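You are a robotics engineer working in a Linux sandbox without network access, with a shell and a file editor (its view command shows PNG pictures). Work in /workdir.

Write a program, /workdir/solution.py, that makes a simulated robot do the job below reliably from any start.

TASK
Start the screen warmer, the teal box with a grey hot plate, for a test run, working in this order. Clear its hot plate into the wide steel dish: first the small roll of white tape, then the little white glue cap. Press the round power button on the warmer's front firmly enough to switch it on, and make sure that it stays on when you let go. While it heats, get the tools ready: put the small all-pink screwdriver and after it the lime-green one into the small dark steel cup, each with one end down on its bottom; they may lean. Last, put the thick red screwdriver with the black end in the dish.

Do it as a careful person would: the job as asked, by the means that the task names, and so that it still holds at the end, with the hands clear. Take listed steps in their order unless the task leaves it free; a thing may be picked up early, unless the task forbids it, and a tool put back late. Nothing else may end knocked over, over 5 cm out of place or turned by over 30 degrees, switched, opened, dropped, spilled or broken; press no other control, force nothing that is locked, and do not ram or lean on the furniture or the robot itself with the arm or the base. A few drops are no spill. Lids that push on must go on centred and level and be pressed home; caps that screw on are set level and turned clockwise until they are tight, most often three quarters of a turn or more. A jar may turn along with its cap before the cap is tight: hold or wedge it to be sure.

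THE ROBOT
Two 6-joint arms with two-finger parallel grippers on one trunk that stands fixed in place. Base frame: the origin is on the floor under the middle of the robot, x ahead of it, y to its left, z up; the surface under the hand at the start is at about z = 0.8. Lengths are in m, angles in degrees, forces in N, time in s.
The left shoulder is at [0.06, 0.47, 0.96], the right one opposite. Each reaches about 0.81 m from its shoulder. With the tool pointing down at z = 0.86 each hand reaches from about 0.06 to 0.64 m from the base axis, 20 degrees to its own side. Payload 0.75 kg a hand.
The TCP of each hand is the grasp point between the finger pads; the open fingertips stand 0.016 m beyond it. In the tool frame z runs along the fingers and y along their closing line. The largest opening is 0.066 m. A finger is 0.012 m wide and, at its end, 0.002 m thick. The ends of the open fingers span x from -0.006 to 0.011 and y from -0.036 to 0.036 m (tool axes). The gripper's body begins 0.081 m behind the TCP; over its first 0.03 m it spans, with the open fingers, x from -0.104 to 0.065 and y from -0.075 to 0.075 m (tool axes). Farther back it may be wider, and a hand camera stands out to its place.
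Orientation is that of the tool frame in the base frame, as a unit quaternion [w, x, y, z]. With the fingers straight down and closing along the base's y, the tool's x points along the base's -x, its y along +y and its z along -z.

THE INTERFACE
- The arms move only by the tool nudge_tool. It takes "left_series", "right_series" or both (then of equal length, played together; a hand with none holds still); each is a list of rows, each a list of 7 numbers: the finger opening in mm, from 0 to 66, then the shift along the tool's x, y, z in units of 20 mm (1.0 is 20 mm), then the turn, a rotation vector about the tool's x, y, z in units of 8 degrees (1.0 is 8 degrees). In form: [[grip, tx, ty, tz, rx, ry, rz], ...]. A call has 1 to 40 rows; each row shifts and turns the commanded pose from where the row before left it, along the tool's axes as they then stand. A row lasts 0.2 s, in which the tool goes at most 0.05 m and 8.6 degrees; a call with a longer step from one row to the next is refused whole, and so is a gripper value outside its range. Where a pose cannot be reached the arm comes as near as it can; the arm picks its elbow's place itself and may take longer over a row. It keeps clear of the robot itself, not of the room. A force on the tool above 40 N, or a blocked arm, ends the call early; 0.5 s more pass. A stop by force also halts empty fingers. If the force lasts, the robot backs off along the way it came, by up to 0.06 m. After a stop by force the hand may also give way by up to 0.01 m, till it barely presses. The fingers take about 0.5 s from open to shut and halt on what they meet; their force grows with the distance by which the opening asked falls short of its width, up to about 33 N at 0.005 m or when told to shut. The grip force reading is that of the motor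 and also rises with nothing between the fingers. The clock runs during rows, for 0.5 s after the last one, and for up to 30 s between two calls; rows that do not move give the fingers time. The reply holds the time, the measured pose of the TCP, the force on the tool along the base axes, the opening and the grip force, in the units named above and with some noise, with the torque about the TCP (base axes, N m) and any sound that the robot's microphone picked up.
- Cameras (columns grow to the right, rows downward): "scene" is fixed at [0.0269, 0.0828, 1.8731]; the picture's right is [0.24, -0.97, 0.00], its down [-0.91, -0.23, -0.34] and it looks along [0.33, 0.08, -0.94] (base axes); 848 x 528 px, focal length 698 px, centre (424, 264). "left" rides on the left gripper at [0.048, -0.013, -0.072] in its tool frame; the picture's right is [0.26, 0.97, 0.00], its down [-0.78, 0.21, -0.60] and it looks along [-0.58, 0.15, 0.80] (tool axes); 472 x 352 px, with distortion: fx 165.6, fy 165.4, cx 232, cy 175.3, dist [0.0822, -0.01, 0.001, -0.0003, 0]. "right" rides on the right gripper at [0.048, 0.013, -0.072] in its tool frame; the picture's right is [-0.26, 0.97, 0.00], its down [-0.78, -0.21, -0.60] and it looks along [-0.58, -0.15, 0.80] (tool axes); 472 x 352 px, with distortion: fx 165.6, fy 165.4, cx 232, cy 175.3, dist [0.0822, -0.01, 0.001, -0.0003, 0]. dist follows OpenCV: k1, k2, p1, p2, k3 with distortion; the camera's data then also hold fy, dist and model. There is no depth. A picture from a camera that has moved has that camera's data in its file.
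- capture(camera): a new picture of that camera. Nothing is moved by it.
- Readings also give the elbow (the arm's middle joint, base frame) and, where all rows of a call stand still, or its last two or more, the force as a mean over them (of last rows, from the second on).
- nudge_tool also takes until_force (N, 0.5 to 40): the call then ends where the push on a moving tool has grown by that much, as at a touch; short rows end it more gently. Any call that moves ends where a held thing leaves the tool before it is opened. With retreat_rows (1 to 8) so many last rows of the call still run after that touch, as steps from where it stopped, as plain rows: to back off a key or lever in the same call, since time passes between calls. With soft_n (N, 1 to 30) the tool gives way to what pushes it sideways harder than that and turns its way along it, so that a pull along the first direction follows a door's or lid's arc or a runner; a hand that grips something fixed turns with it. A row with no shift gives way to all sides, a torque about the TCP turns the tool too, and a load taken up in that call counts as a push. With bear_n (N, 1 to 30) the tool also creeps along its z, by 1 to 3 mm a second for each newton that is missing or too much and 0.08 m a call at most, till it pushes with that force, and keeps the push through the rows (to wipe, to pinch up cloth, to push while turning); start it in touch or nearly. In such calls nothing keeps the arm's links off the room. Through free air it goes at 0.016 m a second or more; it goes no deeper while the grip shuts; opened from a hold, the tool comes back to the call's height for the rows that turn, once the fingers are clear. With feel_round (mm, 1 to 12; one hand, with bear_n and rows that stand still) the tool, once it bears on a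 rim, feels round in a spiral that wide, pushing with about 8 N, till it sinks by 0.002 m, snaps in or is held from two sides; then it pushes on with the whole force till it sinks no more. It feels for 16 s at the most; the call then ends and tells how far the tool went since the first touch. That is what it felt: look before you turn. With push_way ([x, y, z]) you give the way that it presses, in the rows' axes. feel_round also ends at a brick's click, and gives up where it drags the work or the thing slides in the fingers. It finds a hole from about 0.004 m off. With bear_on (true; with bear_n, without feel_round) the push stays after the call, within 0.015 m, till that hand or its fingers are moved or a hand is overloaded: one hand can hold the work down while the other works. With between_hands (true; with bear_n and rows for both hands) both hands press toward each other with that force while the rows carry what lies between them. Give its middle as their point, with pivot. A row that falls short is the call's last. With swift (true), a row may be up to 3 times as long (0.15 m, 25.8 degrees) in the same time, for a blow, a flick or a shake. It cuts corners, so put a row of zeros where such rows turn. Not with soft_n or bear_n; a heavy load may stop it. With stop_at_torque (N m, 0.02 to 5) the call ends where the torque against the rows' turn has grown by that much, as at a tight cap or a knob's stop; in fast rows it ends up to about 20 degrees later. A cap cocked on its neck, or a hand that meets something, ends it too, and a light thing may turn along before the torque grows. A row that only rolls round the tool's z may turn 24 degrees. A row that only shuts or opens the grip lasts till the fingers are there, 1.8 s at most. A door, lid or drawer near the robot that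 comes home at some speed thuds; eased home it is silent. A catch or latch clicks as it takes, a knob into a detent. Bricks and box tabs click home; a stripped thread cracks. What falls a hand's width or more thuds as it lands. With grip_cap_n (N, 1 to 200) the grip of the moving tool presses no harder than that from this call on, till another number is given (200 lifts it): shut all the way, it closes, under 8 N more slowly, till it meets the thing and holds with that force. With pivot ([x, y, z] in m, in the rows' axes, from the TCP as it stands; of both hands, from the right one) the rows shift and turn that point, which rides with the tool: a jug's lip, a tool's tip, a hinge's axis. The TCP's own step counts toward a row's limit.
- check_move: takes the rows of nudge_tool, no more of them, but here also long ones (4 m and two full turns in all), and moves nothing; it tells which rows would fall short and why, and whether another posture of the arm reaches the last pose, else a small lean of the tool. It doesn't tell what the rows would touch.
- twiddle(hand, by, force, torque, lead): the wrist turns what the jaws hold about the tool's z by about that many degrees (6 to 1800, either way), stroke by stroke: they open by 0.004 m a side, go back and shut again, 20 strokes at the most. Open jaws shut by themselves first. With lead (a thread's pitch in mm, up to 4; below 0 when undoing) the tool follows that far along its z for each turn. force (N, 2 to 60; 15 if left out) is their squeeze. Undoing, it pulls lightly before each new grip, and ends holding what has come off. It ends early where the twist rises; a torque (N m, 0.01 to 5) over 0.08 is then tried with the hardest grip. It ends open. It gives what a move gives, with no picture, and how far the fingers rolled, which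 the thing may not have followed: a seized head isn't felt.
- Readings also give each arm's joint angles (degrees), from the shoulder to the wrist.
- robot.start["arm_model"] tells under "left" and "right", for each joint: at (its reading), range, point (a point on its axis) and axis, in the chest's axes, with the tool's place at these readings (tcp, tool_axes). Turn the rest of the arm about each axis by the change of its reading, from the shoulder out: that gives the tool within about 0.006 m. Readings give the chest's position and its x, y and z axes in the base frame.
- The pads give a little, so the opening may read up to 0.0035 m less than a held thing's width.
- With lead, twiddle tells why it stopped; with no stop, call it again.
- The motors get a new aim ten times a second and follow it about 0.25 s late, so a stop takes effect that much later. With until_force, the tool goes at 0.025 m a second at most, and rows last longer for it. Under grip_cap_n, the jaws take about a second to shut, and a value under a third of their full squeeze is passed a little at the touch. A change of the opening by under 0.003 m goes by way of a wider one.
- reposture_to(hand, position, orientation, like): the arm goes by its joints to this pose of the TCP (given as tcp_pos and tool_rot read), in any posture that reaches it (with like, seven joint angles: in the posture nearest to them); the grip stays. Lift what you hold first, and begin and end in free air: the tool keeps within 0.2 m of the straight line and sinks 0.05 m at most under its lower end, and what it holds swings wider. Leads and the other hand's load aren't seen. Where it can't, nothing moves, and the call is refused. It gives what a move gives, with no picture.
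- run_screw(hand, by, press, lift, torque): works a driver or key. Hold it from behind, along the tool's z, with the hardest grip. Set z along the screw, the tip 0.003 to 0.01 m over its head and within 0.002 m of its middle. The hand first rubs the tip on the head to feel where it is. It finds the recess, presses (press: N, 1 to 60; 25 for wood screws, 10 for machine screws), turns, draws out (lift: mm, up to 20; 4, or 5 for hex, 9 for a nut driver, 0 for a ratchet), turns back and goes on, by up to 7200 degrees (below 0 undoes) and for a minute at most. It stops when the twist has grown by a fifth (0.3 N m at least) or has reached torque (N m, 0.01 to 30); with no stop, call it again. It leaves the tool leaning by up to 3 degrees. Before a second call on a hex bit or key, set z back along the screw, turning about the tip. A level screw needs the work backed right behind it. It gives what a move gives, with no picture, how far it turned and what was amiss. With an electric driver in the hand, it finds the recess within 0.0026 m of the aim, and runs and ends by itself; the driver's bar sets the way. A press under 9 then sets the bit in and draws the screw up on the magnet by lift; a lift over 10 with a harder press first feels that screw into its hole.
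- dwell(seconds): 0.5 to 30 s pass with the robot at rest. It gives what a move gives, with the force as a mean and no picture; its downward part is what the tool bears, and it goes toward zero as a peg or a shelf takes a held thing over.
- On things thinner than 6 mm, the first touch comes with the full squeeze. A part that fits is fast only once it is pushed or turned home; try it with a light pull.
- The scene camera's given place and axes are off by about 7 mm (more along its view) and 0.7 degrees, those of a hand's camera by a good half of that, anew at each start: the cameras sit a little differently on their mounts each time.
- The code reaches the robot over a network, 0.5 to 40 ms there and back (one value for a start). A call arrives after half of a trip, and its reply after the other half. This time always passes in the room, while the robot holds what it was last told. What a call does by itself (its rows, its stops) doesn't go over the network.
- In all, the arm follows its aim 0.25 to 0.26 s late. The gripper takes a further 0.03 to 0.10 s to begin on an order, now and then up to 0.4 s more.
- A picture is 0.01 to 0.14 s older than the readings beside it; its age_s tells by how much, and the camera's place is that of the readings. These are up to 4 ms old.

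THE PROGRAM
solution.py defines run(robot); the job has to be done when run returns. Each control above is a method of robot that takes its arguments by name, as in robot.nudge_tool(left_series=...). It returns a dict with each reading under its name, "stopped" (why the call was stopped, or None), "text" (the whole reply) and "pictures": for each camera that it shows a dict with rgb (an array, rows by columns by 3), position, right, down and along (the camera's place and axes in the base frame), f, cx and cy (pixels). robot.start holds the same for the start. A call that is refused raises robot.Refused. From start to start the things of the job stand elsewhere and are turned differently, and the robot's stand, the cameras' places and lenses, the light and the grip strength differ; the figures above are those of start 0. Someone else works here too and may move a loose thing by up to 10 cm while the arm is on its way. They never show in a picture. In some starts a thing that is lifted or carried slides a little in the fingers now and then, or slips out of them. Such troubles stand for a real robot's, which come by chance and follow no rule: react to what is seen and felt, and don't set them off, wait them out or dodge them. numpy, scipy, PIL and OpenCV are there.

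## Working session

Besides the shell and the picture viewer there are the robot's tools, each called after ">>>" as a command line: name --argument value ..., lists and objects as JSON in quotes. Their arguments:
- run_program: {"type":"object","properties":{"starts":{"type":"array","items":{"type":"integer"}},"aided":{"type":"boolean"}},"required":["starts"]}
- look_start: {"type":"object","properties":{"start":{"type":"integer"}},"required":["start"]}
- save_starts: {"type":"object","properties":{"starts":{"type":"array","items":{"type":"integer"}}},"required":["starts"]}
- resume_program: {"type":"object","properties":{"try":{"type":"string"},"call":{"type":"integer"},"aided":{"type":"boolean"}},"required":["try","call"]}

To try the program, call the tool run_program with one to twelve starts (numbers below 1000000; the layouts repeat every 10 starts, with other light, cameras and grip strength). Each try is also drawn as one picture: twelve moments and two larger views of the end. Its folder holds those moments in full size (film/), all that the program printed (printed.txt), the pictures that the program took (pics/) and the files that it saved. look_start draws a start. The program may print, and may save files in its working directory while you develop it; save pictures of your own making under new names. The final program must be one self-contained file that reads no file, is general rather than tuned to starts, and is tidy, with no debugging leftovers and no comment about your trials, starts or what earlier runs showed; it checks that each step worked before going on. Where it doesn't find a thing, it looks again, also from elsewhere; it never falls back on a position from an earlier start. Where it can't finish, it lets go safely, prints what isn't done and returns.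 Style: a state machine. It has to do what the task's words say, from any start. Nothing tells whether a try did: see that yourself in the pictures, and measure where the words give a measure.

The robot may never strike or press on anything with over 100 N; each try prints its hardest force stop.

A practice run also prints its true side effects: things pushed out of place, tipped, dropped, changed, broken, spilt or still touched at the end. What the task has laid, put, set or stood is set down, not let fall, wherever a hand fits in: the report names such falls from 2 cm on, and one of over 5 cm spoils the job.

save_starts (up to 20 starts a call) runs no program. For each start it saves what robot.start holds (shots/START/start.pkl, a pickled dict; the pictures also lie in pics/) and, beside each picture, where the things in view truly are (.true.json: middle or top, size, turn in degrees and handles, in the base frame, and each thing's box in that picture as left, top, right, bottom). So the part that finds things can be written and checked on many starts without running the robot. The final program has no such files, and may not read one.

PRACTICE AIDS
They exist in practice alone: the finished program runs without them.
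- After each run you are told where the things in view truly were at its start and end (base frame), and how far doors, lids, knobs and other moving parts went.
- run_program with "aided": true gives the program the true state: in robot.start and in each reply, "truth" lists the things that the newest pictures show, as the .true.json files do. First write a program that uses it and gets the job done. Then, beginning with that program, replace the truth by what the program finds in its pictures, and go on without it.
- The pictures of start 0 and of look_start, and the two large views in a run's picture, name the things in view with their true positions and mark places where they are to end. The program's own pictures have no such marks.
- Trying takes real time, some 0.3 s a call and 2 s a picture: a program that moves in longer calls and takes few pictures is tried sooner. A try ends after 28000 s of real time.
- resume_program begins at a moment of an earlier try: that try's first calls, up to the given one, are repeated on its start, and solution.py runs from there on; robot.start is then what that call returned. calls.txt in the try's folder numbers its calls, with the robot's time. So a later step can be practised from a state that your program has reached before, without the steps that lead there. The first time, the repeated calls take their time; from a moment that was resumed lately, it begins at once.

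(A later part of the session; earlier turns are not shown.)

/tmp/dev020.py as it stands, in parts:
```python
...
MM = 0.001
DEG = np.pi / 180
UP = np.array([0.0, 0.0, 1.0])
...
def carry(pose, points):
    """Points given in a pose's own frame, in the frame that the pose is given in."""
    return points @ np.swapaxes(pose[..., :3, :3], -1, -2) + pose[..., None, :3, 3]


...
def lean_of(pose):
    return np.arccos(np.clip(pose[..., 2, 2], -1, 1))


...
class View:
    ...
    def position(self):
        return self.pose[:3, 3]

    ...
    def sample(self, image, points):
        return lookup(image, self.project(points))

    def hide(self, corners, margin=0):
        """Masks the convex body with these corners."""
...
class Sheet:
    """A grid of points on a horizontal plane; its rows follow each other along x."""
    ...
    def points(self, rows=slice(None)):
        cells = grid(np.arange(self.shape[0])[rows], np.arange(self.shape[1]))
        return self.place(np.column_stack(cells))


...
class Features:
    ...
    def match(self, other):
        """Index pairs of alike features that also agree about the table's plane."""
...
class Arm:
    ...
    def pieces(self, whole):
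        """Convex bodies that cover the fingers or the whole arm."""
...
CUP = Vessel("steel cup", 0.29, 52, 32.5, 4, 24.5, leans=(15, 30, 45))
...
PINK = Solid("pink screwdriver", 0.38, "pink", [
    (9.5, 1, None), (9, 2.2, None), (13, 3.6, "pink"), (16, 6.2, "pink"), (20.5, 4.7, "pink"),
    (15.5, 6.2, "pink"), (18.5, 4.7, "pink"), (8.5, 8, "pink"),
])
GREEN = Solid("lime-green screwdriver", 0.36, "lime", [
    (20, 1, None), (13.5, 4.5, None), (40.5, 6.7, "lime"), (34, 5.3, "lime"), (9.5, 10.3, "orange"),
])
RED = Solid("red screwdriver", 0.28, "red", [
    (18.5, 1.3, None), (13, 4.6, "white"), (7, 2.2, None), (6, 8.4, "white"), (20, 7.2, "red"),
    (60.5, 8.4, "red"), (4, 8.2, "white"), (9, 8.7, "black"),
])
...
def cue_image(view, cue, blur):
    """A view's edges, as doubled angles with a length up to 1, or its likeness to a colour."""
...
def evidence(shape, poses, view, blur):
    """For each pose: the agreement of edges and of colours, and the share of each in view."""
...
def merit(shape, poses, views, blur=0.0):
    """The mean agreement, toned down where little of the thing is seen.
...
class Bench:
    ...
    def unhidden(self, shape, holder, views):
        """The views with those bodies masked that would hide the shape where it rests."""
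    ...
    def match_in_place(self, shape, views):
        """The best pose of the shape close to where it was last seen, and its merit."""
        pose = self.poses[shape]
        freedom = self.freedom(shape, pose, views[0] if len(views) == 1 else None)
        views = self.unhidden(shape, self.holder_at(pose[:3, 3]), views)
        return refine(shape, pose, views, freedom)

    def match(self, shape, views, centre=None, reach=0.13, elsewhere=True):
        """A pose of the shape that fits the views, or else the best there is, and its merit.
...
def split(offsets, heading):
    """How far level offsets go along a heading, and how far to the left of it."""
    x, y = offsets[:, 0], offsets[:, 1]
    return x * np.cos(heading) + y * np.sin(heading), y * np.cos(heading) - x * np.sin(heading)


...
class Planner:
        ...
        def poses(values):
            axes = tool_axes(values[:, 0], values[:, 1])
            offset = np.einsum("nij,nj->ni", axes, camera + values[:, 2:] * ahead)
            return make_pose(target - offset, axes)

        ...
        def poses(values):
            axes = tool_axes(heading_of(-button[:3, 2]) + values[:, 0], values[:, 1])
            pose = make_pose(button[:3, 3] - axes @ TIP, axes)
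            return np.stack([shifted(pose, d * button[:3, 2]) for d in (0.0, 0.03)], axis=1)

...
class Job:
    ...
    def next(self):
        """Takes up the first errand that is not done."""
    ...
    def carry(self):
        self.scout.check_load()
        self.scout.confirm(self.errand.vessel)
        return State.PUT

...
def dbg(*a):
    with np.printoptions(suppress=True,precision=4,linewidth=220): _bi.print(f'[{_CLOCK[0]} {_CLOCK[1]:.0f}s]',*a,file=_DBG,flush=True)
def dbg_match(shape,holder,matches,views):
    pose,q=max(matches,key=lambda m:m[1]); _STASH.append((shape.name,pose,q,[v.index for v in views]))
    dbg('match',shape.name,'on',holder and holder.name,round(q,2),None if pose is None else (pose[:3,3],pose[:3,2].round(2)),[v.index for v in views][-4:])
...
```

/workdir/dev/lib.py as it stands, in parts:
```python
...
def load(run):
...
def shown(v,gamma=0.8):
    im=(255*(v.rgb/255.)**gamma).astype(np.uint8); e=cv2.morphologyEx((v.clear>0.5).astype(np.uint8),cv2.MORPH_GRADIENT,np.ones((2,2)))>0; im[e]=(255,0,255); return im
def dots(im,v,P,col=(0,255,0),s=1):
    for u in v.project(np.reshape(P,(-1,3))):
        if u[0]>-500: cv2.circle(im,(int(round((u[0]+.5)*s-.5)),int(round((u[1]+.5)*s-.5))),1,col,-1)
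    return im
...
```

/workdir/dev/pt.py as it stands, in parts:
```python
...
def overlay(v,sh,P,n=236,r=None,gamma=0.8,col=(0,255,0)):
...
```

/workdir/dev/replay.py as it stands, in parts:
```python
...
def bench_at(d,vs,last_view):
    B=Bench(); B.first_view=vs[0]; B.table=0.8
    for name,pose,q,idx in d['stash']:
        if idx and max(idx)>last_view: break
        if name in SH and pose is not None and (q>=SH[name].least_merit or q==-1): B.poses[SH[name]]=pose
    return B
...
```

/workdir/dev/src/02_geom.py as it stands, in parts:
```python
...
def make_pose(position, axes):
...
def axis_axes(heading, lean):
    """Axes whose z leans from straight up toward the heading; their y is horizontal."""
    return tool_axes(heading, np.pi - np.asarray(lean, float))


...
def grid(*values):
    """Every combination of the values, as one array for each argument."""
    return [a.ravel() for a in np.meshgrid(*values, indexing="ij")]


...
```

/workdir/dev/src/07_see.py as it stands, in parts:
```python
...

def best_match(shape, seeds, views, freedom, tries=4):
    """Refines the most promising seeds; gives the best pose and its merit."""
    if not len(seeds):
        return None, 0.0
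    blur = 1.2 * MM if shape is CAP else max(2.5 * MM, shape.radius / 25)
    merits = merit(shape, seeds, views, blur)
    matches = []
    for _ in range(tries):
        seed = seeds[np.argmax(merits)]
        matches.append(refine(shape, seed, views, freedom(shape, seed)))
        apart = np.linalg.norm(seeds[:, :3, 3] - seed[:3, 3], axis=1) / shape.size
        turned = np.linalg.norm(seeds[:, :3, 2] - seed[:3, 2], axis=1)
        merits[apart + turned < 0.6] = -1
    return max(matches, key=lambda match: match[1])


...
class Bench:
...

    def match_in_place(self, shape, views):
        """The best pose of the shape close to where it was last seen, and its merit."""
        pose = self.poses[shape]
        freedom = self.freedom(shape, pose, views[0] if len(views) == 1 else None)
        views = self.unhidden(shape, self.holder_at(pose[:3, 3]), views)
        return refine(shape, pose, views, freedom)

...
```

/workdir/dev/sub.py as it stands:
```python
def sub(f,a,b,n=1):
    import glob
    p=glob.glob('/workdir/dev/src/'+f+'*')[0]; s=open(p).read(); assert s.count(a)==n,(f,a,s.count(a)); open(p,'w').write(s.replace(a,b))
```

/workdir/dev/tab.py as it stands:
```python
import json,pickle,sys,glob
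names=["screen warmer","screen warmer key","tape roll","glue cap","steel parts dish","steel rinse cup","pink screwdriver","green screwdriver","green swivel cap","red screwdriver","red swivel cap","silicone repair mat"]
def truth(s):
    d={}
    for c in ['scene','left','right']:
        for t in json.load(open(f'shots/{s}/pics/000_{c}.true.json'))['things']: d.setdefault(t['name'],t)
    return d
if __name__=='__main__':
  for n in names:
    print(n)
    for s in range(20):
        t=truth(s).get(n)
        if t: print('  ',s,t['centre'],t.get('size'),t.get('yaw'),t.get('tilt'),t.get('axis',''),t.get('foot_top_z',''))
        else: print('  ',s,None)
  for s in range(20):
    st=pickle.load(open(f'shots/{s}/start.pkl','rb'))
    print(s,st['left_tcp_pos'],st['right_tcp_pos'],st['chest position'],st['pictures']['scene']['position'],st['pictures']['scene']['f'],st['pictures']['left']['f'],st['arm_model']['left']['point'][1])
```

```bash
cd /workdir && ls runs/ | tail -20; for r in 250 251 253; do echo == $r; grep -n -E 'INJECT|SETBACK|=====|follow steel|gone' runs/021_start$r/dbg.txt | cut -c1-150 | head -90 | tail -60; done 2>/dev/null | head -200
```

```text
018_start214
018_start215
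019_start216
019_start217
019_start218
019_start219
019_start223
019_start231
020_start217
020_start218
020_start240
020_start242
020_start244
020_start249
021_start250
021_start251
021_start253
021_start255
021_start256
021_start258
== 250
134:[111 266s] gone? lime-green screwdriver 0.55 43
135:[111 266s] gone? red screwdriver 0.45 43
136:[111 266s] ===== FIND glue cap
143:[116 280s] ===== PICK glue cap
155:[129 311s] ===== CARRY glue cap
158:[132 319s] follow steel dish 0.65 [-0.1625  0.1303 -0.1094] 49
159:[132 319s] ===== PUT glue cap
162:[134 326s] gone? steel dish 0.52 51
172:[148 346s] ===== CHECK glue cap
185:[156 365s] ===== NEXT glue cap
186:[157 365s] gone? screen warmer 0.71 55
187:[157 365s] gone? steel dish 0.55 55
188:[157 365s] gone? pink screwdriver 0.57 55
189:[157 365s] gone? lime-green screwdriver 0.55 55
190:[157 365s] gone? red screwdriver 0.45 55
191:[157 365s] ===== PRESS power button
211:[179 409s] ===== NEXT power button
212:[180 409s] gone? screen warmer 0.72 59
213:[180 409s] gone? steel dish 0.57 59
214:[180 409s] gone? steel cup 0.5 59
215:[180 409s] gone? pink screwdriver 0.57 59
216:[180 409s] gone? lime-green screwdriver 0.55 59
217:[180 409s] gone? red screwdriver 0.45 59
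218:[180 409s] ===== FIND pink screwdriver
226:[186 424s] ===== PICK pink screwdriver
227:[186 424s] INJECT plan pink screwdriver [ 43.0991 -76.3332   0.    ]
232:[190 435s] SETBACK the pink screwdriver is no longer where it was
233:[190 435s] ===== RECOVER pink screwdriver
234:[195 442s] ===== NEXT pink screwdriver
235:[196 442s] gone? screen warmer 0.72 64
236:[196 442s] gone? steel dish 0.56 64
237:[196 442s] gone? steel cup 0.49 64
238:[196 442s] gone? lime-green screwdriver 0.55 64
239:[196 442s] gone? red screwdriver 0.45 64
240:[196 442s] ===== FIND pink screwdriver
251:[208 465s] ===== PICK pink screwdriver
261:[219 490s] ===== CARRY pink screwdriver
262:[219 490s] INJECT carry steel cup [-10.6135   6.3679   0.    ]
266:[223 496s] follow steel cup 0.57 [10.0836 -7.2047 -0.8754] 74
267:[223 496s] ===== PUT pink screwdriver
278:[238 523s] ===== CHECK pink screwdriver
289:[245 539s] ===== NEXT pink screwdriver
290:[246 539s] gone? screen warmer 0.72 81
291:[246 539s] gone? steel dish 0.58 81
292:[246 539s] gone? steel cup 0.48 81
293:[246 539s] gone? lime-green screwdriver 0.55 81
294:[246 539s] gone? red screwdriver 0.45 81
295:[246 539s] ===== FIND lime-green screwdriver
302:[253 564s] ===== PICK lime-green screwdriver
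314:[266 603s] ===== CARRY lime-green screwdriver
318:[271 613s] follow steel cup 0.54 [-0.0947 -0.5771  0.2295] 88
319:[271 613s] ===== PUT lime-green screwdriver
320:[271 613s] INJECT put steel cup [31.2277 60.6064  0.    ]
331:[286 640s] ===== CHECK lime-green screwdriver
360:[306 677s] SETBACK the lime-green screwdriver is not seen resting in the steel cup
361:[306 677s] ===== RECOVER lime-green screwdriver
362:[311 685s] ===== NEXT lime-green screwdriver
363:[312 685s] gone? screen warmer 0.71 102
364:[312 685s] gone? steel dish 0.57 102
365:[312 685s] gone? red screwdriver 0.45 102
== 251
139:[115 270s] ===== NEXT tape roll
140:[116 270s] gone? screen warmer 0.69 45
141:[116 270s] gone? steel dish 0.47 45
142:[116 270s] gone? pink screwdriver 0.52 45
143:[116 270s] gone? red screwdriver 0.42 45
144:[116 270s] ===== FIND glue cap
151:[121 284s] ===== PICK glue cap
152:[121 284s] INJECT plan glue cap [ 73.9995 -17.5698   0.    ]
158:[126 301s] SETBACK the glue cap is no longer where it was
159:[126 301s] ===== RECOVER glue cap
160:[131 308s] ===== NEXT glue cap
161:[132 308s] gone? steel dish 0.5 50
162:[132 308s] gone? steel cup 0.51 50
163:[132 308s] gone? pink screwdriver 0.52 50
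164:[132 308s] gone? lime-green screwdriver 0.52 50
165:[132 308s] gone? red screwdriver 0.43 50
166:[132 308s] ===== FIND glue cap
177:[144 334s] ===== PICK glue cap
188:[156 364s] ===== CARRY glue cap
191:[159 369s] follow steel dish 0.63 [-0.4747  0.3328 -0.2916] 59
192:[159 369s] ===== PUT glue cap
195:[161 377s] gone? steel dish 0.45 61
203:[173 395s] ===== CHECK glue cap
216:[181 415s] ===== NEXT glue cap
217:[182 415s] gone? screen warmer 0.69 65
218:[182 415s] gone? steel dish 0.45 65
219:[182 415s] gone? pink screwdriver 0.52 65
220:[182 415s] ===== PRESS power button
235:[199 454s] ===== NEXT power button
236:[200 454s] gone? screen warmer 0.69 69
237:[200 454s] gone? steel dish 0.5 69
238:[200 454s] gone? steel cup 0.5 69
239:[200 454s] gone? pink screwdriver 0.52 69
240:[200 454s] gone? lime-green screwdriver 0.52 69
241:[200 454s] gone? red screwdriver 0.43 69
242:[200 454s] ===== FIND pink screwdriver
250:[206 470s] ===== PICK pink screwdriver
262:[219 494s] ===== CARRY pink screwdriver
266:[223 501s] follow steel cup 0.67 [-0.1746 -0.2675 -0.1587] 76
267:[223 501s] ===== PUT pink screwdriver
268:[223 501s] INJECT put steel cup [-27.703  -10.7745   0.    ]
277:[235 525s] ===== CHECK pink screwdriver
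304:[256 574s] SETBACK the pink screwdriver is not seen resting in the steel cup
305:[256 574s] ===== RECOVER pink screwdriver
306:[261 582s] ===== NEXT pink screwdriver
307:[262 582s] gone? screen warmer 0.69 90
308:[262 582s] gone? steel cup 0.44 90
309:[262 582s] gone? lime-green screwdriver 0.52 90
310:[262 582s] gone? red screwdriver 0.43 90
311:[262 582s] ===== FIND pink screwdriver
325:[274 612s] ===== PICK pink screwdriver
340:[290 658s] ===== CARRY pink screwdriver
344:[294 662s] follow steel cup 0.27 [12.0327 -0.5549  5.5437] 100
348:[297 664s] follow steel cup 0.66 [-0.3588 -0.2262 -0.068 ] 102
349:[297 664s] ===== PUT pink screwdriver
360:[312 688s] ===== CHECK pink screwdriver
371:[319 699s] ===== NEXT pink screwdriver
372:[320 699s] gone? screen warmer 0.69 109
373:[320 699s] gone? steel dish 0.49 109
374:[320 699s] ===== FIND lime-green screwdriver
== 253
137:[114 274s] gone? screen warmer 0.74 45
138:[114 274s] gone? steel dish 0.48 45
139:[114 274s] gone? pink screwdriver 0.58 45
140:[114 274s] gone? red screwdriver 0.4 45
141:[114 274s] ===== FIND glue cap
148:[119 288s] ===== PICK glue cap
158:[130 318s] ===== CARRY glue cap
161:[134 328s] follow steel dish 0.64 [ 0.3621  0.8242 -0.1576] 51
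162:[134 328s] ===== PUT glue cap
165:[136 335s] gone? steel dish 0.47 53
175:[150 356s] ===== CHECK glue cap
188:[158 376s] ===== NEXT glue cap
189:[159 376s] gone? screen warmer 0.74 57
190:[159 376s] gone? steel dish 0.49 57
191:[159 376s] gone? pink screwdriver 0.59 57
192:[159 376s] gone? red screwdriver 0.4 57
193:[159 376s] ===== PRESS power button
211:[179 418s] ===== NEXT power button
212:[180 418s] gone? screen warmer 0.72 61
213:[180 418s] gone? steel dish 0.56 61
214:[180 418s] gone? steel cup 0.5 61
215:[180 418s] gone? pink screwdriver 0.56 61
216:[180 418s] gone? lime-green screwdriver 0.54 61
217:[180 418s] gone? red screwdriver 0.42 61
218:[180 418s] ===== FIND pink screwdriver
226:[186 434s] ===== PICK pink screwdriver
238:[199 462s] ===== CARRY pink screwdriver
242:[203 466s] follow steel cup 0.67 [ 1.2068 -0.4347  0.1286] 68
243:[203 466s] ===== PUT pink screwdriver
244:[203 466s] INJECT put steel cup [ -3.7768 -98.1617   0.    ]
254:[217 487s] ===== CHECK pink screwdriver
281:[238 530s] SETBACK the pink screwdriver is not seen resting in the steel cup
282:[238 530s] ===== RECOVER pink screwdriver
283:[243 537s] ===== NEXT pink screwdriver
284:[244 537s] gone? screen warmer 0.73 82
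285:[244 537s] gone? steel dish 0.52 82
286:[244 537s] gone? steel cup 0.51 82
287:[244 537s] gone? lime-green screwdriver 0.54 82
288:[244 537s] gone? red screwdriver 0.42 82
289:[244 537s] ===== FIND pink screwdriver
303:[256 568s] ===== PICK pink screwdriver
315:[269 610s] ===== CARRY pink screwdriver
319:[273 615s] follow steel cup 0.61 [ 0.1276  1.1408 -0.46  ] 92
320:[273 615s] ===== PUT pink screwdriver
329:[286 638s] ===== CHECK pink screwdriver
340:[293 650s] ===== NEXT pink screwdriver
341:[294 650s] gone? screen warmer 0.73 99
342:[294 650s] gone? steel dish 0.56 99
343:[294 650s] gone? red screwdriver 0.41 99
344:[294 650s] ===== FIND lime-green screwdriver
351:[299 661s] ===== PICK lime-green screwdriver
352:[299 661s] INJECT plan lime-green screwdriver [ 32.6823 -86.9314   0.    ]
358:[304 683s] SETBACK the lime-green screwdriver is no longer where it was
359:[304 683s] ===== RECOVER lime-green screwdriver
360:[309 690s] ===== NEXT lime-green screwdriver
361:[310 690s] gone? screen warmer 0.73 104
362:[310 690s] gone? steel dish 0.56 104
363:[310 690s] gone? steel cup 0.1 104
366:[310 690s] gone? red screwdriver 0.41 104
367:[310 690s] ===== FIND lime-green screwdriver
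```

```bash
cd /workdir && cat dev/mont.py; cat dev/pt.py; cat > dev/t13.py <<'E'
exec(open('/workdir/dev/replay.py').read())
import re
ims=[]
for run in sys.argv[1:]:
    d,vs,rig=load(run)
    txt=open(glob.glob(f'/workdir/runs/{run}/dbg.txt')[0]).read().split('\n')
    for i,l in enumerate(txt):
        m=re.match(r'\[(\d+) .*===== PUT (pink|lime)',l)
        if not m: continue
        c0=int(m.group(1)); c1=next(int(re.match(r'\[(\d+)',x).group(1)) for x in txt[i+1:] if '=====' in x)
        V=[v for v in vs if c0<v.call<=c1 and v.camera!='scene']
        v=V[-1]; B=bench_at(d,vs,v.index)
        pose=B.poses[CUP]; clear=B.unhidden(CUP,None,[v])[0]
        ev=evidence(CUP,pose[None],clear,0)
        p,q=B.match_in_place(CUP,[v])
        print(run,m.group(2),v.index,'seen',ev[1,0,0].round(2),'q',round(q,2),(p-pose)[:3,3]/MM,'dist',np.linalg.norm(v.position-pose[:3,3]).round(3))
        ims.append(overlay(clear,CUP,pose) if 0 else dots(shown(clear),clear,carry(pose,CUP.marks['edge'][:,0])))
cv2.imwrite('/tmp/m.png',cv2.cvtColor(np.vstack([np.hstack(ims[i:i+4]+[np.zeros_like(ims[0])]*(4-len(ims[i:i+4]))) for i in range(0,len(ims),4)]),cv2.COLOR_RGB2BGR))
E
python3 dev/t13.py 020_start217 020_start218 020_start240 020_start242 020_start244 020_start249
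```

```text
import cv2,numpy as np,pickle,sys
def mont(ims,cols,scale=1.0,labels=None):
    ims=[cv2.resize(i,None,fx=scale,fy=scale,interpolation=cv2.INTER_CUBIC if scale>1 else cv2.INTER_AREA) for i in ims]
    h=max(i.shape[0] for i in ims); w=max(i.shape[1] for i in ims)
    rows=(len(ims)+cols-1)//cols; M=np.zeros((rows*h,cols*w,3),np.uint8)
    for k,i in enumerate(ims):
        if i.ndim==2: i=np.dstack([i]*3)
        i=np.ascontiguousarray(i)
        if labels: cv2.putText(i,str(labels[k]),(3,14),0,0.5,(255,255,0),1,cv2.LINE_AA)
        M[k//cols*h:k//cols*h+i.shape[0],k%cols*w:k%cols*w+i.shape[1]]=i
    return M
def wr(name,rgb): cv2.imwrite(f'/workdir/view/{name}.png',rgb[...,::-1] if rgb.ndim==3 else rgb)
import tab
def rod(sh,c,s,h,slope=0):
    A=axis_axes((h+180)*DEG,(90-slope)*DEG); return make_pose(np.array(c)+A[:,2]*(sh.length/2-s*MM),A)
def nominal(st):
    I=np.eye(3); cup=tab.truth(st%10)['steel rinse cup']['centre']
    return {WARMER:make_pose((0.39,0.65,0.842),rotation(np.pi*UP)),DISH:make_pose((0.595,-0.019,0.821),I),CUP:make_pose(cup,I),TAPE:make_pose((0.425,0.58,0.891),I),CAP:make_pose((0.355,0.58,0.895),I),
      PINK:rod(PINK,(0.498,-0.232,0.806),51,-97,1),GREEN:rod(GREEN,(0.383,0.239,0.807),54.5,36,3.2),RED:rod(RED,(0.499,0.164,0.808),63.5,-14,1),BUTTON:make_pose((0.309,0.57,0.837),axis_axes(np.pi,np.pi/2))}
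def overlay(v,sh,P,n=236,r=None,gamma=0.8,col=(0,255,0)):
    p=P[:3,3]; u=v.project(p); r=r or max(sh.radius,sh.length/2)*1.4+0.008; k=r/v.pixel_size(p)
    M=np.array([[2*k/n,0,u[0]-k],[0,2*k/n,u[1]-k]])
    im=cv2.warpAffine(shown(v,gamma),M,(n,n),flags=cv2.INTER_CUBIC|cv2.WARP_INVERSE_MAP)
    cam=(v.position-p)@P[:3,:3]
    if sh.round:
        S=rotation(heading_of(cam)*UP); P=make_pose(p,P[:3,:3]@S); cam=cam@S
    m=sh.marks['edge']; f=np.maximum(*(np.sum(m[:,j]*(cam-m[:,0]),1) for j in(2,3)))>0
    for q in (v.project(carry(P,m[f,0]))-M[:,2])/M[0,0]:
        if 0<=q[0]<n-1 and 0<=q[1]<n-1: im[int(q[1]):int(q[1])+2,int(q[0]):int(q[0])+2]=col
    return im
020_start217 pink 61 seen 0.0 q 0.0 [0. 0. 0.] dist 0.208
020_start217 lime 75 seen 0.0 q 0.0 [0. 0. 0.] dist 0.168
020_start218 pink 68 seen 0.0 q 0.0 [0. 0. 0.] dist 0.195
020_start218 lime 82 seen 0.01 q 0.0 [0. 0. 0.] dist 0.155
020_start240 pink 65 seen 0.0 q 0.0 [0. 0. 0.] dist 0.153
020_start240 lime 79 seen 0.0 q 0.0 [0. 0. 0.] dist 0.166
020_start242 pink 61 seen 0.0 q 0.0 [0. 0. 0.] dist 0.142
020_start242 lime 75 seen 0.0 q 0.0 [0. 0. 0.] dist 0.218
020_start244 pink 61 seen 0.0 q 0.0 [0. 0. 0.] dist 0.141
020_start244 lime 75 seen 0.0 q 0.0 [0. 0. 0.] dist 0.163
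020_start249 pink 61 seen 0.0 q 0.0 [0. 0. 0.] dist 0.144
020_start249 lime 75 seen 0.15 q 0.49 [-0.1939 -0.0808 -0.0031] dist 0.184
```

View /tmp/m.png

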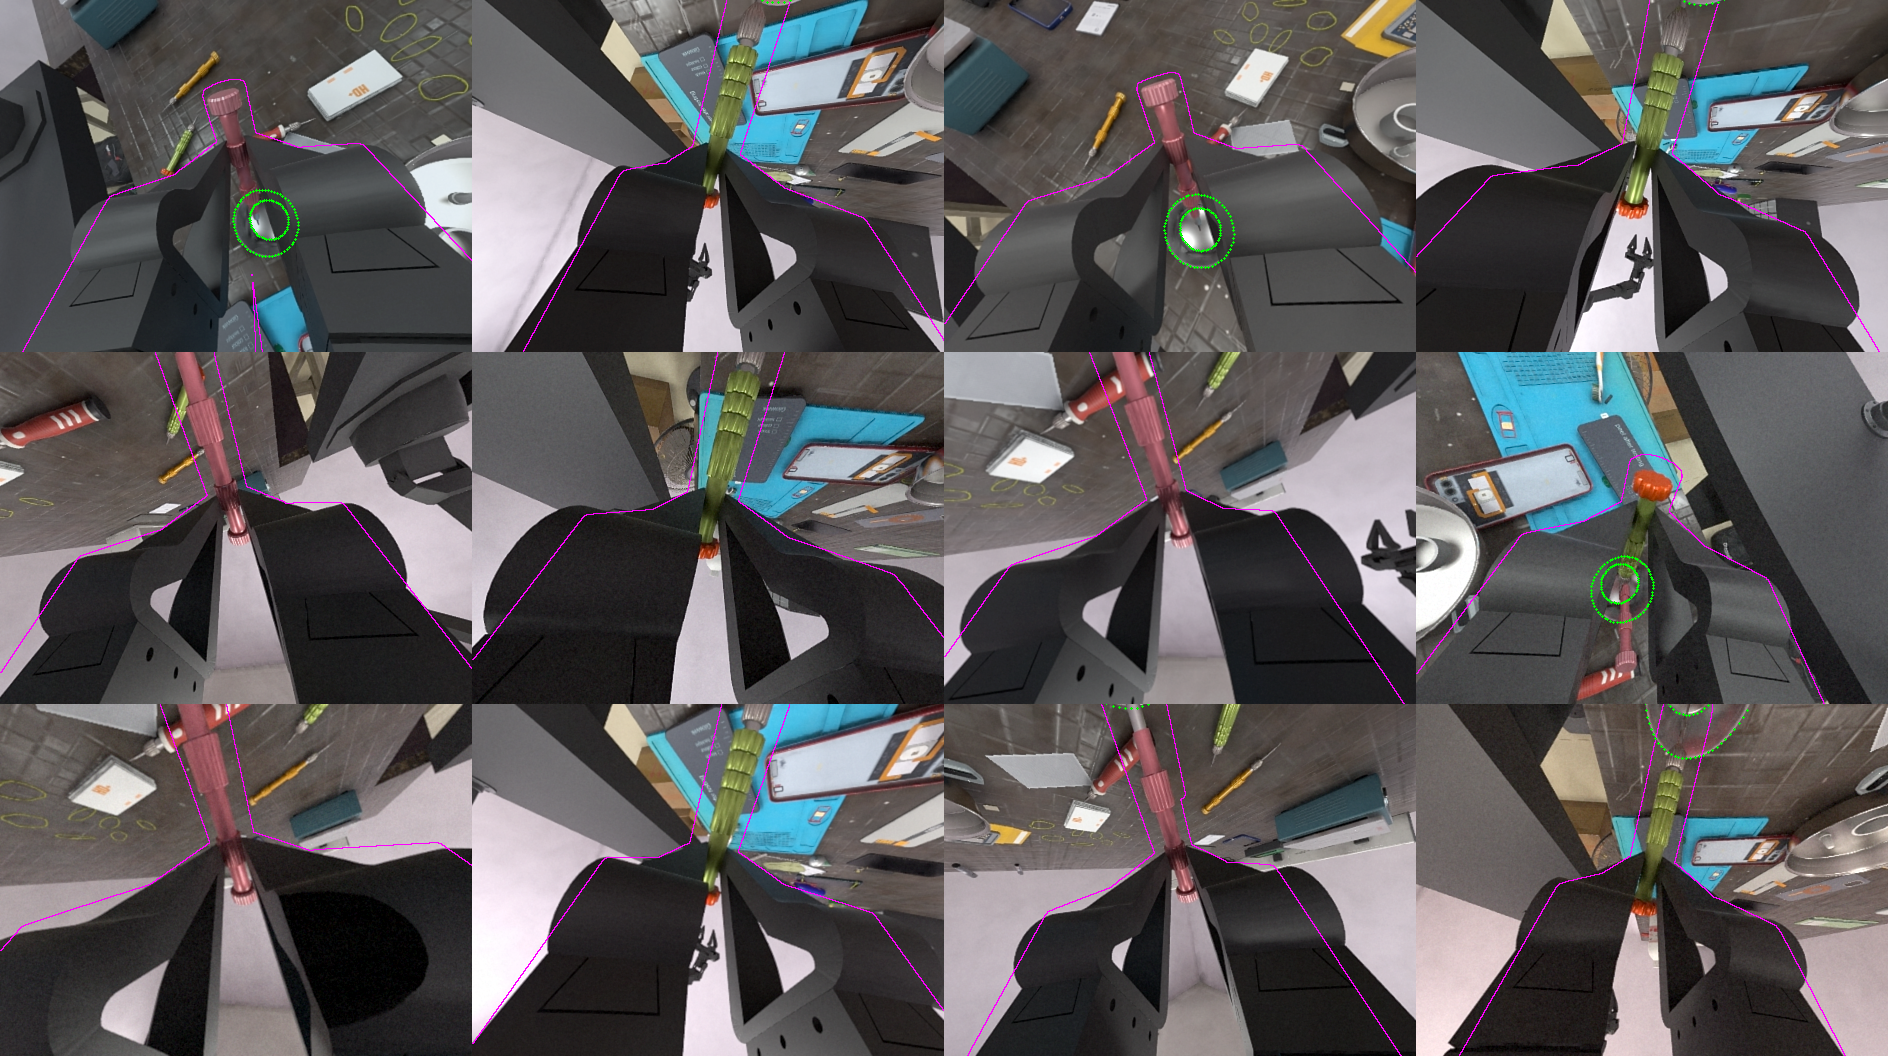

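```bash
cd /workdir && cat > dev/t14.py <<'E'
exec(open('/workdir/dev/replay.py').read())
import re
ims=[]
for run in sys.argv[1:]:
    d,vs,rig=load(run)
    txt=open(glob.glob(f'/workdir/runs/{run}/dbg.txt')[0]).read().split('\n')
    for i,l in enumerate(txt):
        m=re.match(r'\[(\d+) .*===== PUT (pink|lime)',l)
        if not m: continue
        c0=int(m.group(1)); c1=next(int(re.match(r'\[(\d+)',x).group(1)) for x in txt[i+1:] if '=====' in x)
        V=[v for v in vs if c0<v.call<=c1 and v.camera!='scene']
        v=V[-1]; B=bench_at(d,vs,v.index)
        pose=B.poses[CUP]
        s=copy.copy(vs[0]); s.clear=np.ones_like(s.clear); rig.readings=v.readings
        for arm in rig.arms.values():
            for c in arm.pieces(True): s.hide(c,margin=3)
        arm=rig.arms[v.camera]
        clear=B.unhidden(CUP,None,[s])[0]
        ev=evidence(CUP,pose[None],clear,0)
        print(run,m.group(2),v.camera,'seen',ev[1,0,0].round(2),'tilt',(180-lean_of(arm.pose)/DEG).round(),'scene at',s.position.round(2))
E
python3 dev/t14.py 020_start217 020_start218 020_start240 020_start242 020_start244 020_start249 021_start255 021_start258 019_start216 019_start219 019_start223 019_start231
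```

```text
020_start217 pink right seen 0.37 tilt 51.0 scene at [0.08 0.34 1.91]
020_start217 lime left seen 0.11 tilt 40.0 scene at [0.08 0.34 1.91]
020_start218 pink right seen 0.24 tilt 54.0 scene at [0.17 0.38 2.29]
020_start218 lime left seen 0.0 tilt 40.0 scene at [0.17 0.38 2.29]
020_start240 pink right seen 0.0 tilt 52.0 scene at [0.5  0.2  1.96]
020_start240 lime left seen 0.07 tilt 39.0 scene at [0.5  0.2  1.96]
020_start242 pink right seen 0.33 tilt 51.0 scene at [0.36 0.5  2.23]
020_start242 lime left seen 0.0 tilt 51.0 scene at [0.36 0.5  2.23]
020_start244 pink right seen 0.0 tilt 51.0 scene at [ 0.39 -0.15  1.94]
020_start244 lime left seen 0.19 tilt 46.0 scene at [ 0.39 -0.15  1.94]
020_start249 pink right seen 0.0 tilt 49.0 scene at [0.44 0.25 2.32]
020_start249 lime left seen 0.02 tilt 26.0 scene at [0.44 0.25 2.32]
021_start255 pink right seen 0.0 tilt 51.0 scene at [0.12 0.21 2.29]
021_start255 lime left seen 0.05 tilt 52.0 scene at [0.12 0.21 2.29]
021_start258 pink right seen 0.19 tilt 55.0 scene at [0.08 0.35 1.87]
021_start258 lime left seen 0.0 tilt 53.0 scene at [0.08 0.35 1.87]
021_start258 lime left seen 0.13 tilt 41.0 scene at [0.08 0.35 1.87]
019_start216 pink right seen 0.34 tilt 53.0 scene at [0.41 0.23 1.97]
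019_start216 lime left seen 0.09 tilt 41.0 scene at [0.41 0.23 1.97]
019_start219 pink right seen 0.0 tilt 53.0 scene at [-0.04  0.06  1.9 ]
019_start219 lime left seen 0.0 tilt 56.0 scene at [-0.04  0.06  1.9 ]
019_start223 pink right seen 0.31 tilt 54.0 scene at [0.34 0.24 1.92]
019_start223 lime left seen 0.14 tilt 55.0 scene at [0.34 0.24 1.92]
019_start231 pink right seen 0.33 tilt 53.0 scene at [0.07 0.38 1.86]
019_start231 lime left seen 0.18 tilt 55.0 scene at [0.07 0.38 1.86]
```

```bash
cd /workdir && sed -n 331,420p runs/021_start250/dbg.txt | cut -c1-170; grep -n -A12 'def span\|def grid\|def axis_axes\|def maximise\|def in_batches' dev/src/02_geom.py | grep -v '^--$' | cut -d- -f2- | head -90; cat dev/truth.py
```

```text
[286 640s] ===== CHECK lime-green screwdriver
[286 640s] viewpoint left 0.02 [0.3418 0.1698 0.9111] [-0.1302 -0.2618 -0.9563]
[287 642s] moved left [0.3418 0.1698 0.9111] [ 1.1702 -1.3735  0.1857  0.113   0.1208  0.2461]
[290 645s] viewpoint left 0.08 [0.2693 0.1648 0.8873] [ 0.6428 -0.     -0.766 ]
[291 649s] moved left [0.2693 0.1648 0.8873] [-1.0975  0.5434  0.2401  0.3335  0.049   0.095 ]
[293 649s] match steel cup on None 0.39 (array([0.3106, 0.0969, 0.8252]), array([0., 0., 1.])) [92, 93, 94]
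[293 649s] in place steel cup 0.07 [-3.5778 -3.205   5.4409]
[293 649s] viewpoint left 0.05 [0.3426 0.1142 0.9398] [-0.3602 -0.0805 -0.9294]
[294 654s] moved left [0.3426 0.1142 0.9398] [ 1.0861  4.472  -4.9232  0.5299  0.1201  0.8679]
[295 654s] viewpoint left 0.04 [0.2543 0.1385 0.8841] [ 0.5497 -0.3326 -0.7663]
[296 659s] moved left [0.2543 0.1385 0.8841] [ 0.7124 -7.3628  1.431  -0.7413 -0.5866 -0.0347]
[298 659s] match steel cup on None 0.41 (array([0.3106, 0.0971, 0.8251]), array([0., 0., 1.])) [93, 95, 96, 97]
[298 659s] in place steel cup 0.07 [-3.581  -3.0684  5.3466]
[298 659s] match pink screwdriver on steel cup 0.48 (array([0.3246, 0.1009, 0.8437]), array([0.66, 0.19, 0.73])) [92, 93, 95, 96]
[298 659s] in place pink screwdriver 0.26 [ 4.8621 -9.4706  2.1421]
[298 659s] match lime-green screwdriver on steel cup 0.07 (array([0.3216, 0.1186, 0.8421]), array([0.21, 0.71, 0.67])) [92, 93, 95, 96]
[298 659s] CHECK missing ['lime-green screwdriver']
[298 659s] viewpoint left 0.01 [0.3274 0.1075 0.9158] [-0.3528 -0.0756 -0.9327]
[299 665s] moved left [0.3274 0.1075 0.9158] [-1.2339 -0.9582  7.2012 -1.9656  0.6915 -1.1357]
[300 665s] viewpoint left 0.01 [0.2933 0.1138 0.921 ] [ 0.1746 -0.3247 -0.9296]
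[301 670s] moved left [0.2933 0.1138 0.921 ] [-0.4932 -2.0143 -1.9907 -0.1678  0.2477  0.3682]
[302 670s] match lime-green screwdriver on steel cup 0.07 (array([0.328 , 0.1057, 0.8487]), array([0.61, 0.34, 0.72])) [95, 96, 98, 99]
[302 670s] CHECK missing ['lime-green screwdriver']
[302 670s] viewpoint left 0.02 [0.295  0.1186 0.9252] [ 0.1174 -0.3471 -0.9305]
[303 672s] moved left [0.295  0.1186 0.9252] [ 0.8035 -0.1915  1.531  -0.2082 -0.584  -0.4835]
[304 672s] viewpoint left 0.1 [0.285  0.0668 0.9528] [ 0.2813  0.1816 -0.9423]
[305 677s] moved left [0.285  0.0668 0.9528] [-0.8382  1.7174  0.7663  0.0956  0.0146  0.7772]
[306 677s] match lime-green screwdriver on steel cup 0.06 (array([0.3281, 0.1056, 0.8479]), array([0.62, 0.35, 0.7 ])) [98, 99, 100, 101]
[306 677s] CHECK missing ['lime-green screwdriver']
[306 677s] SETBACK the lime-green screwdriver is not seen resting in the steel cup
[306 677s] ===== RECOVER lime-green screwdriver
[311 685s] ===== NEXT lime-green screwdriver
[312 685s] gone? screen warmer 0.71 102
[312 685s] gone? steel dish 0.57 102
[312 685s] gone? red screwdriver 0.45 102
[312 685s] ===== FIND lime-green screwdriver
[312 685s] viewpoint left 0.01 [0.3144 0.108  0.9605] [-0.1768 -0.3046 -0.9359]
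[313 692s] moved left [0.3144 0.108  0.9605] [-0.8389 -1.0011 -1.4437 -0.1279  0.3209 -0.3884]
[314 692s] viewpoint left 0.0 [0.2771 0.0798 0.9606] [ 0.3294 -0.1233 -0.9361]
[315 696s] moved left [0.2771 0.0798 0.9606] [ 0.1803  0.1874  2.1732 -0.1201 -0.5837  0.3743]
[317 696s] match lime-green screwdriver on steel cup 0.0 None [103, 104, 105]
[317 696s] match lime-green screwdriver on None 0.3 (array([0.3577, 0.1581, 0.8143]), array([-0.57, -0.82,  0.03])) [103, 104, 105]
[317 696s] match lime-green screwdriver on screen warmer 0.0 None [103, 104, 105]
[317 696s] match lime-green screwdriver on steel dish 0.0 None [103, 104, 105]
[317 696s] viewpoint left 0.0 [0.3816 0.1772 0.9232] [-0.3293 -0.1286 -0.9354]
[318 703s] moved left [0.3816 0.1772 0.9232] [-0.0299 -0.299  -2.9963 -0.2383  0.4723 -0.0526]
[319 703s] viewpoint left 0.0 [0.3327 0.1765 0.9234] [ 0.2113 -0.2861 -0.9346]
[320 708s] moved left [0.3327 0.1765 0.9234] [ 0.6292 -1.0548  2.644  -0.1218 -0.3332 -0.2633]
[322 708s] match lime-green screwdriver on None 0.21 (array([0.3687, 0.148 , 0.8089]), array([-0.34, -0.94,  0.06])) [104, 106, 107, 108]
[322 708s] match lime-green screwdriver on screen warmer 0.0 None [104, 106, 107, 108]
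[322 708s] match lime-green screwdriver on steel dish 0.0 None [104, 106, 107, 108]
[322 708s] match lime-green screwdriver on steel cup 0.07 (array([0.3195, 0.1196, 0.8439]), array([0.52, 0.56, 0.65])) [104, 106, 107, 108]
[323 716s] moved left [0.1615 0.6873 1.08  ] [-2.5896  2.4041  2.6857  0.5999  0.6137  0.2574]
[324 716s] match lime-green screwdriver on steel cup 0.0 None [109]
[324 716s] match lime-green screwdriver on None 0.55 (array([0.3528, 0.1527, 0.8087]), array([-0.59, -0.8 ,  0.04])) [109]
[324 716s] match lime-green screwdriver on screen warmer 0.0 None [109]
[324 716s] match lime-green screwdriver on steel dish 0.0 None [109]
[324 716s] viewpoint left 0.0 [0.3322 0.1753 0.9177] [ 0.1494 -0.3193 -0.9358]
[325 723s] moved left [0.3322 0.1753 0.9177] [-3.8832  1.137  -6.7982 -0.0619  1.0949  0.4932]
[326 723s] viewpoint left 0.02 [0.3289 0.1174 0.9369] [ 0.2699  0.2254 -0.9361]
[327 728s] moved left [0.3289 0.1174 0.9369] [ 0.6736  0.8009  2.9546 -0.1369 -0.4793 -0.0946]
[329 728s] match lime-green screwdriver on None 0.31 (array([0.3623, 0.1399, 0.8105]), array([-0.32, -0.95,  0.05])) [110, 111, 112]
[329 728s] match lime-green screwdriver on screen warmer 0.0 None [110, 111, 112]
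[329 728s] match lime-green screwdriver on steel dish 0.0 None [110, 111, 112]
[329 728s] match lime-green screwdriver on steel cup 0.0 None [110, 111, 112]
[329 728s] viewpoint left 0.01 [0.3637 0.1703 0.9198] [-0.1207 -0.3294 -0.9364]
[330 735s] moved left [0.3637 0.1703 0.9198] [ 0.3357 -0.8445 -0.5861 -0.0948  0.3798  0.0298]
[331 735s] viewpoint left 0.01 [0.3282 0.1361 0.9253] [ 0.3474 -0.0642 -0.9355]
[332 740s] moved left [0.3282 0.1361 0.9253] [-1.2529 -1.8882  1.1028 -0.0995 -0.2584  0.2522]
[334 740s] match lime-green screwdriver on None 0.27 (array([0.3617, 0.1506, 0.8171]), array([-0.3 , -0.95,  0.03])) [111, 113, 114, 115]
[334 740s] match lime-green screwdriver on screen warmer 0.0 None [111, 113, 114, 115]
[334 740s] match lime-green screwdriver on steel dish 0.0 None [111, 113, 114, 115]
[334 740s] match lime-green screwdriver on steel cup 0.07 (array([0.322, 0.11 , 0.848]), array([0.38, 0.58, 0.72])) [111, 113, 114, 115]
[335 749s] moved left [0.1615 0.6873 1.08  ] [-4.9337  2.6414  5.2654  0.9289  0.2993 -0.1476]
[336 752s] moved right [ 0.332 -0.597  1.08 ] [-2.6035 -0.2389  0.398   0.3532 -0.1659  0.1254]
[338 755s] moved right [ 0.4272 -0.5686  1.04  ] [ 1.4191 -1.083  -0.4673  0.2698 -0.1233 -0.0719]
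[340 758s] moved right [ 0.3555 -0.4181  1.12  ] [-1.5025  0.0427  0.637   0.4034  0.1025 -0.1506]
[342 764s] moved right [ 0.4407 -0.2927  1.03  ] [ 0.731   0.4331  2.0408  0.3344 -0.3989  0.3407]
[344 768s] moved right [ 0.4065 -0.2702  1.03  ] [ 0.2872 -1.7738  0.4469 -0.0737  0.2278  0.0772]
[346 775s] moved right [ 0.3359 -0.2388  1.05  ] [ 0.5303  1.5191 -0.4968  0.2388 -0.2392 -0.4937]
[348 778s] moved right [ 0.4278 -0.1025  1.02  ] [ 1.4545 -0.7519  1.4127  0.2859 -0.1769  0.3692]
[350 781s] moved right [ 0.301  -0.1262  1.03  ] [-1.2008 -0.0567  1.9783 -0.1296 -0.2852 -0.1327]
[352 788s] moved right [ 0.1615 -0.6877  1.08  ] [-2.4509  1.7386 -4.1988 -0.3933  1.6359 -0.2716]
[353 791s] moved left [0.332  0.5966 1.08  ] [-2.8973 -2.9035 -1.2763 -0.1023  0.0881  0.1323]
[355 794s] moved left [0.4272 0.5682 1.04  ] [-0.0768 -1.7127 -2.0056 -0.0734 -0.0667 -0.3818]
[357 797s] moved left [0.3555 0.4177 1.12  ] [-1.0985 -1.8494  1.7623 -0.0989  0.1553  0.0783]
[359 803s] moved left [0.4407 0.2923 1.03  ] [ 0.5223  1.1388 -2.4263 -0.0537  0.2029 -0.0404]
[361 806s] moved left [0.4065 0.2698 1.03  ] [-1.1967  0.1648  0.5957  0.0394  0.1513 -0.0613]
[363 814s] moved left [0.3359 0.2384 1.05  ] [-0.7571 -1.3733 -1.5251 -0.0704  0.0618  0.4043]
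[365 817s] moved left [0.4278 0.1021 1.02  ] [ 3.3678  0.5767  2.052  -0.2166 -0.4132 -0.3243]
74:def axis_axes(heading, lean):
    """Axes whose z leans from straight up toward the heading; their y is horizontal."""
    return tool_axes(heading, np.pi - np.asarray(lean, float))


def lean_of(pose):
    return np.arccos(np.clip(pose[..., 2, 2], -1, 1))


83:def grid(*values):
    """Every combination of the values, as one array for each argument."""
    return [a.ravel() for a in np.meshgrid(*values, indexing="ij")]


88:def span(half_width, step):
    count = int(round(half_width / step))
    return np.arange(-count, count + 1) * step


93:def in_batches(function, items, size):
    """The function's values for all the items, worked out for so many at a time."""
    return np.concatenate([function(items[i : i + size]) for i in range(0, len(items), size)])


98:def maximise(score, start, spread, rounds, count=100):
    """Climbs from the start by drawing trials around the best ones of the round before."""
    random = np.random.default_rng(0)
    best = mean = np.asarray(start, float)
    covariance = np.diag(np.broadcast_to(spread, best.shape) ** 2.0)
    for _ in range(rounds):
        trials = np.vstack([best, random.multivariate_normal(mean, covariance, count)])
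        scores = score(trials)
        elite = trials[np.argsort(-scores)[: count // 8]]
        steps = elite - mean
        covariance = 0.3 * covariance + 0.7 * steps.T @ steps / len(steps)
        best, mean = elite[0], elite.mean(axis=0)
    return best, scores.max()
exec(open('/workdir/dev/lib.py').read())
d=pickle.load(open(glob.glob(f'/workdir/runs/{sys.argv[1]}*/log.pkl')[0],'rb')); pat=sys.argv[2].split(','); a,b=map(int,sys.argv[3:5]); last={}
for i,(n,k,r) in enumerate(d['calls']):
    if a<=i+1<=b:
        for t in r.get('truth',[]):
            if any(p in t['name'] for p in pat):
                s=(t['centre'],t.get('tilt'),t.get('yaw'),t.get('foot_top_z'),t.get('now'))
                if last.get(t['name'])!=s: print(i+1,t['name'][:12],*s)
                last[t['name']]=s
```

```bash
cd /workdir && python3 - <<'E'
exec(open('dev/sub.py').read())
sub('07','''def best_match(shape, seeds, views, freedom, tries=4):''','''def most_coloured(shape, points, views, count):
    """Indices of so many sets of points at which the views show most of the shape's colour."""
    likeness = sum(view.sample(cue_image(view, shape.colour, 1), points) for view in views)
    return np.argsort(-likeness.mean(axis=1))[:count]


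def best_match(shape, seeds, views, freedom, tries=4):''')
sub('07','''    def match_in_place(self, shape, views):''','''    def match_propped(self, shape, views, centre, reach):
        """The best pose of a long thing that may lean on or lie across anything, and its merit."""
        places = Sheet(centre[:2] - reach, centre[:2] + reach, self.table, 4 * MM).points()
        places = np.concatenate([places + height * MM * UP for height in range(8, 80, 4)])
        places = places[most_coloured(shape, places[:, None], views, 400)]
        axes = axis_axes(*grid(np.arange(0, 360, 12) * DEG, np.arange(30, 151, 12) * DEG))
        seeds = make_pose(places[:, None], axes).reshape(-1, 4, 4)
        seeds = seeds[most_coloured(shape, carry(seeds, shape.spine), views, 4000)]
        pose, quality = best_match(shape, seeds, views, self.freedom)
        dbg_match(shape, None, [(pose, quality)], views)
        return pose, quality

    def match_in_place(self, shape, views):''')
E
grep -n -A10 'def make_pose' dev/src/02_geom.py; python3 dev/truth.py 021_start250 'green' 280 400 | tail -4
cat > dev/t15.py <<'E'
exec(open('/workdir/dev/replay.py').read())
import time
d,vs,rig=load('021_start250')
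B=bench_at(d,vs,101)
for idx in ([103,104,105],[103,104,106,107,108],[110,111,112],[110,111,113,114,115]):
    V=[vs[i] for i in idx]
    for sh in (GREEN,PINK,RED):
        t=time.time(); p,q=B.match_propped(sh,V,np.array([0.33,0.11,0.84]),0.13)
        print(idx,sh.name,round(q,2),p[:3,3],p[:3,2].round(2),round(time.time()-t,1))
E
python3 dev/t15.py
```

```text
33:def make_pose(position, axes):
34-    position, axes = np.asarray(position, float), np.asarray(axes, float)
35-    pose = np.zeros(np.broadcast_shapes(position.shape[:-1], axes.shape[:-2]) + (4, 4))
36-    pose[..., :3, :3] = axes
37-    pose[..., :3, 3] = position
38-    pose[..., 3, 3] = 1
39-    return pose
40-
41-
42-def shifted(pose, shift):
43-    return make_pose(pose[..., :3, 3] + shift, pose[..., :3, :3])
282 green swivel [0.32, 0.107, 0.893] None None None 0.1
283 green screwd [0.356, 0.158, 0.829] 122 144.0 [0.795, 0.864] None
283 green swivel [0.325, 0.119, 0.86] None None None -5.5
284 green swivel [0.325, 0.119, 0.86] None None None -5.6
[103, 104, 105] lime-green screwdriver 0.53 [0.3534 0.1551 0.8317] [-0.53 -0.65  0.55] 1.0
[103, 104, 105] pink screwdriver 0.58 [0.325  0.102  0.8449] [0.62 0.22 0.76] 0.7
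[103, 104, 105] red screwdriver 0.26 [0.3277 0.1277 0.8724] [0.03 0.39 0.92] 0.9
[103, 104, 106, 107, 108] lime-green screwdriver 0.57 [0.3543 0.1558 0.831 ] [-0.53 -0.65  0.55] 1.3
[103, 104, 106, 107, 108] pink screwdriver 0.45 [0.3252 0.1019 0.8452] [0.64 0.21 0.74] 1.2
[103, 104, 106, 107, 108] red screwdriver 0.25 [0.4604 0.1767 0.8202] [-0.63  0.16  0.76] 1.5
[110, 111, 112] lime-green screwdriver 0.56 [0.3537 0.1559 0.8319] [-0.52 -0.65  0.56] 1.0
[110, 111, 112] pink screwdriver 0.52 [0.3239 0.1015 0.8449] [0.66 0.22 0.72] 0.8
[110, 111, 112] red screwdriver 0.29 [0.4577 0.1773 0.817 ] [ 0.87 -0.23 -0.43] 0.9
[110, 111, 113, 114, 115] lime-green screwdriver 0.6 [0.3543 0.1562 0.8309] [-0.53 -0.64  0.56] 1.5
[110, 111, 113, 114, 115] pink screwdriver 0.5 [0.3244 0.1017 0.8446] [0.64 0.2  0.74] 1.1
[110, 111, 113, 114, 115] red screwdriver 0.3 [0.4626 0.1758 0.8085] [ 0.96 -0.23 -0.13] 1.4
```

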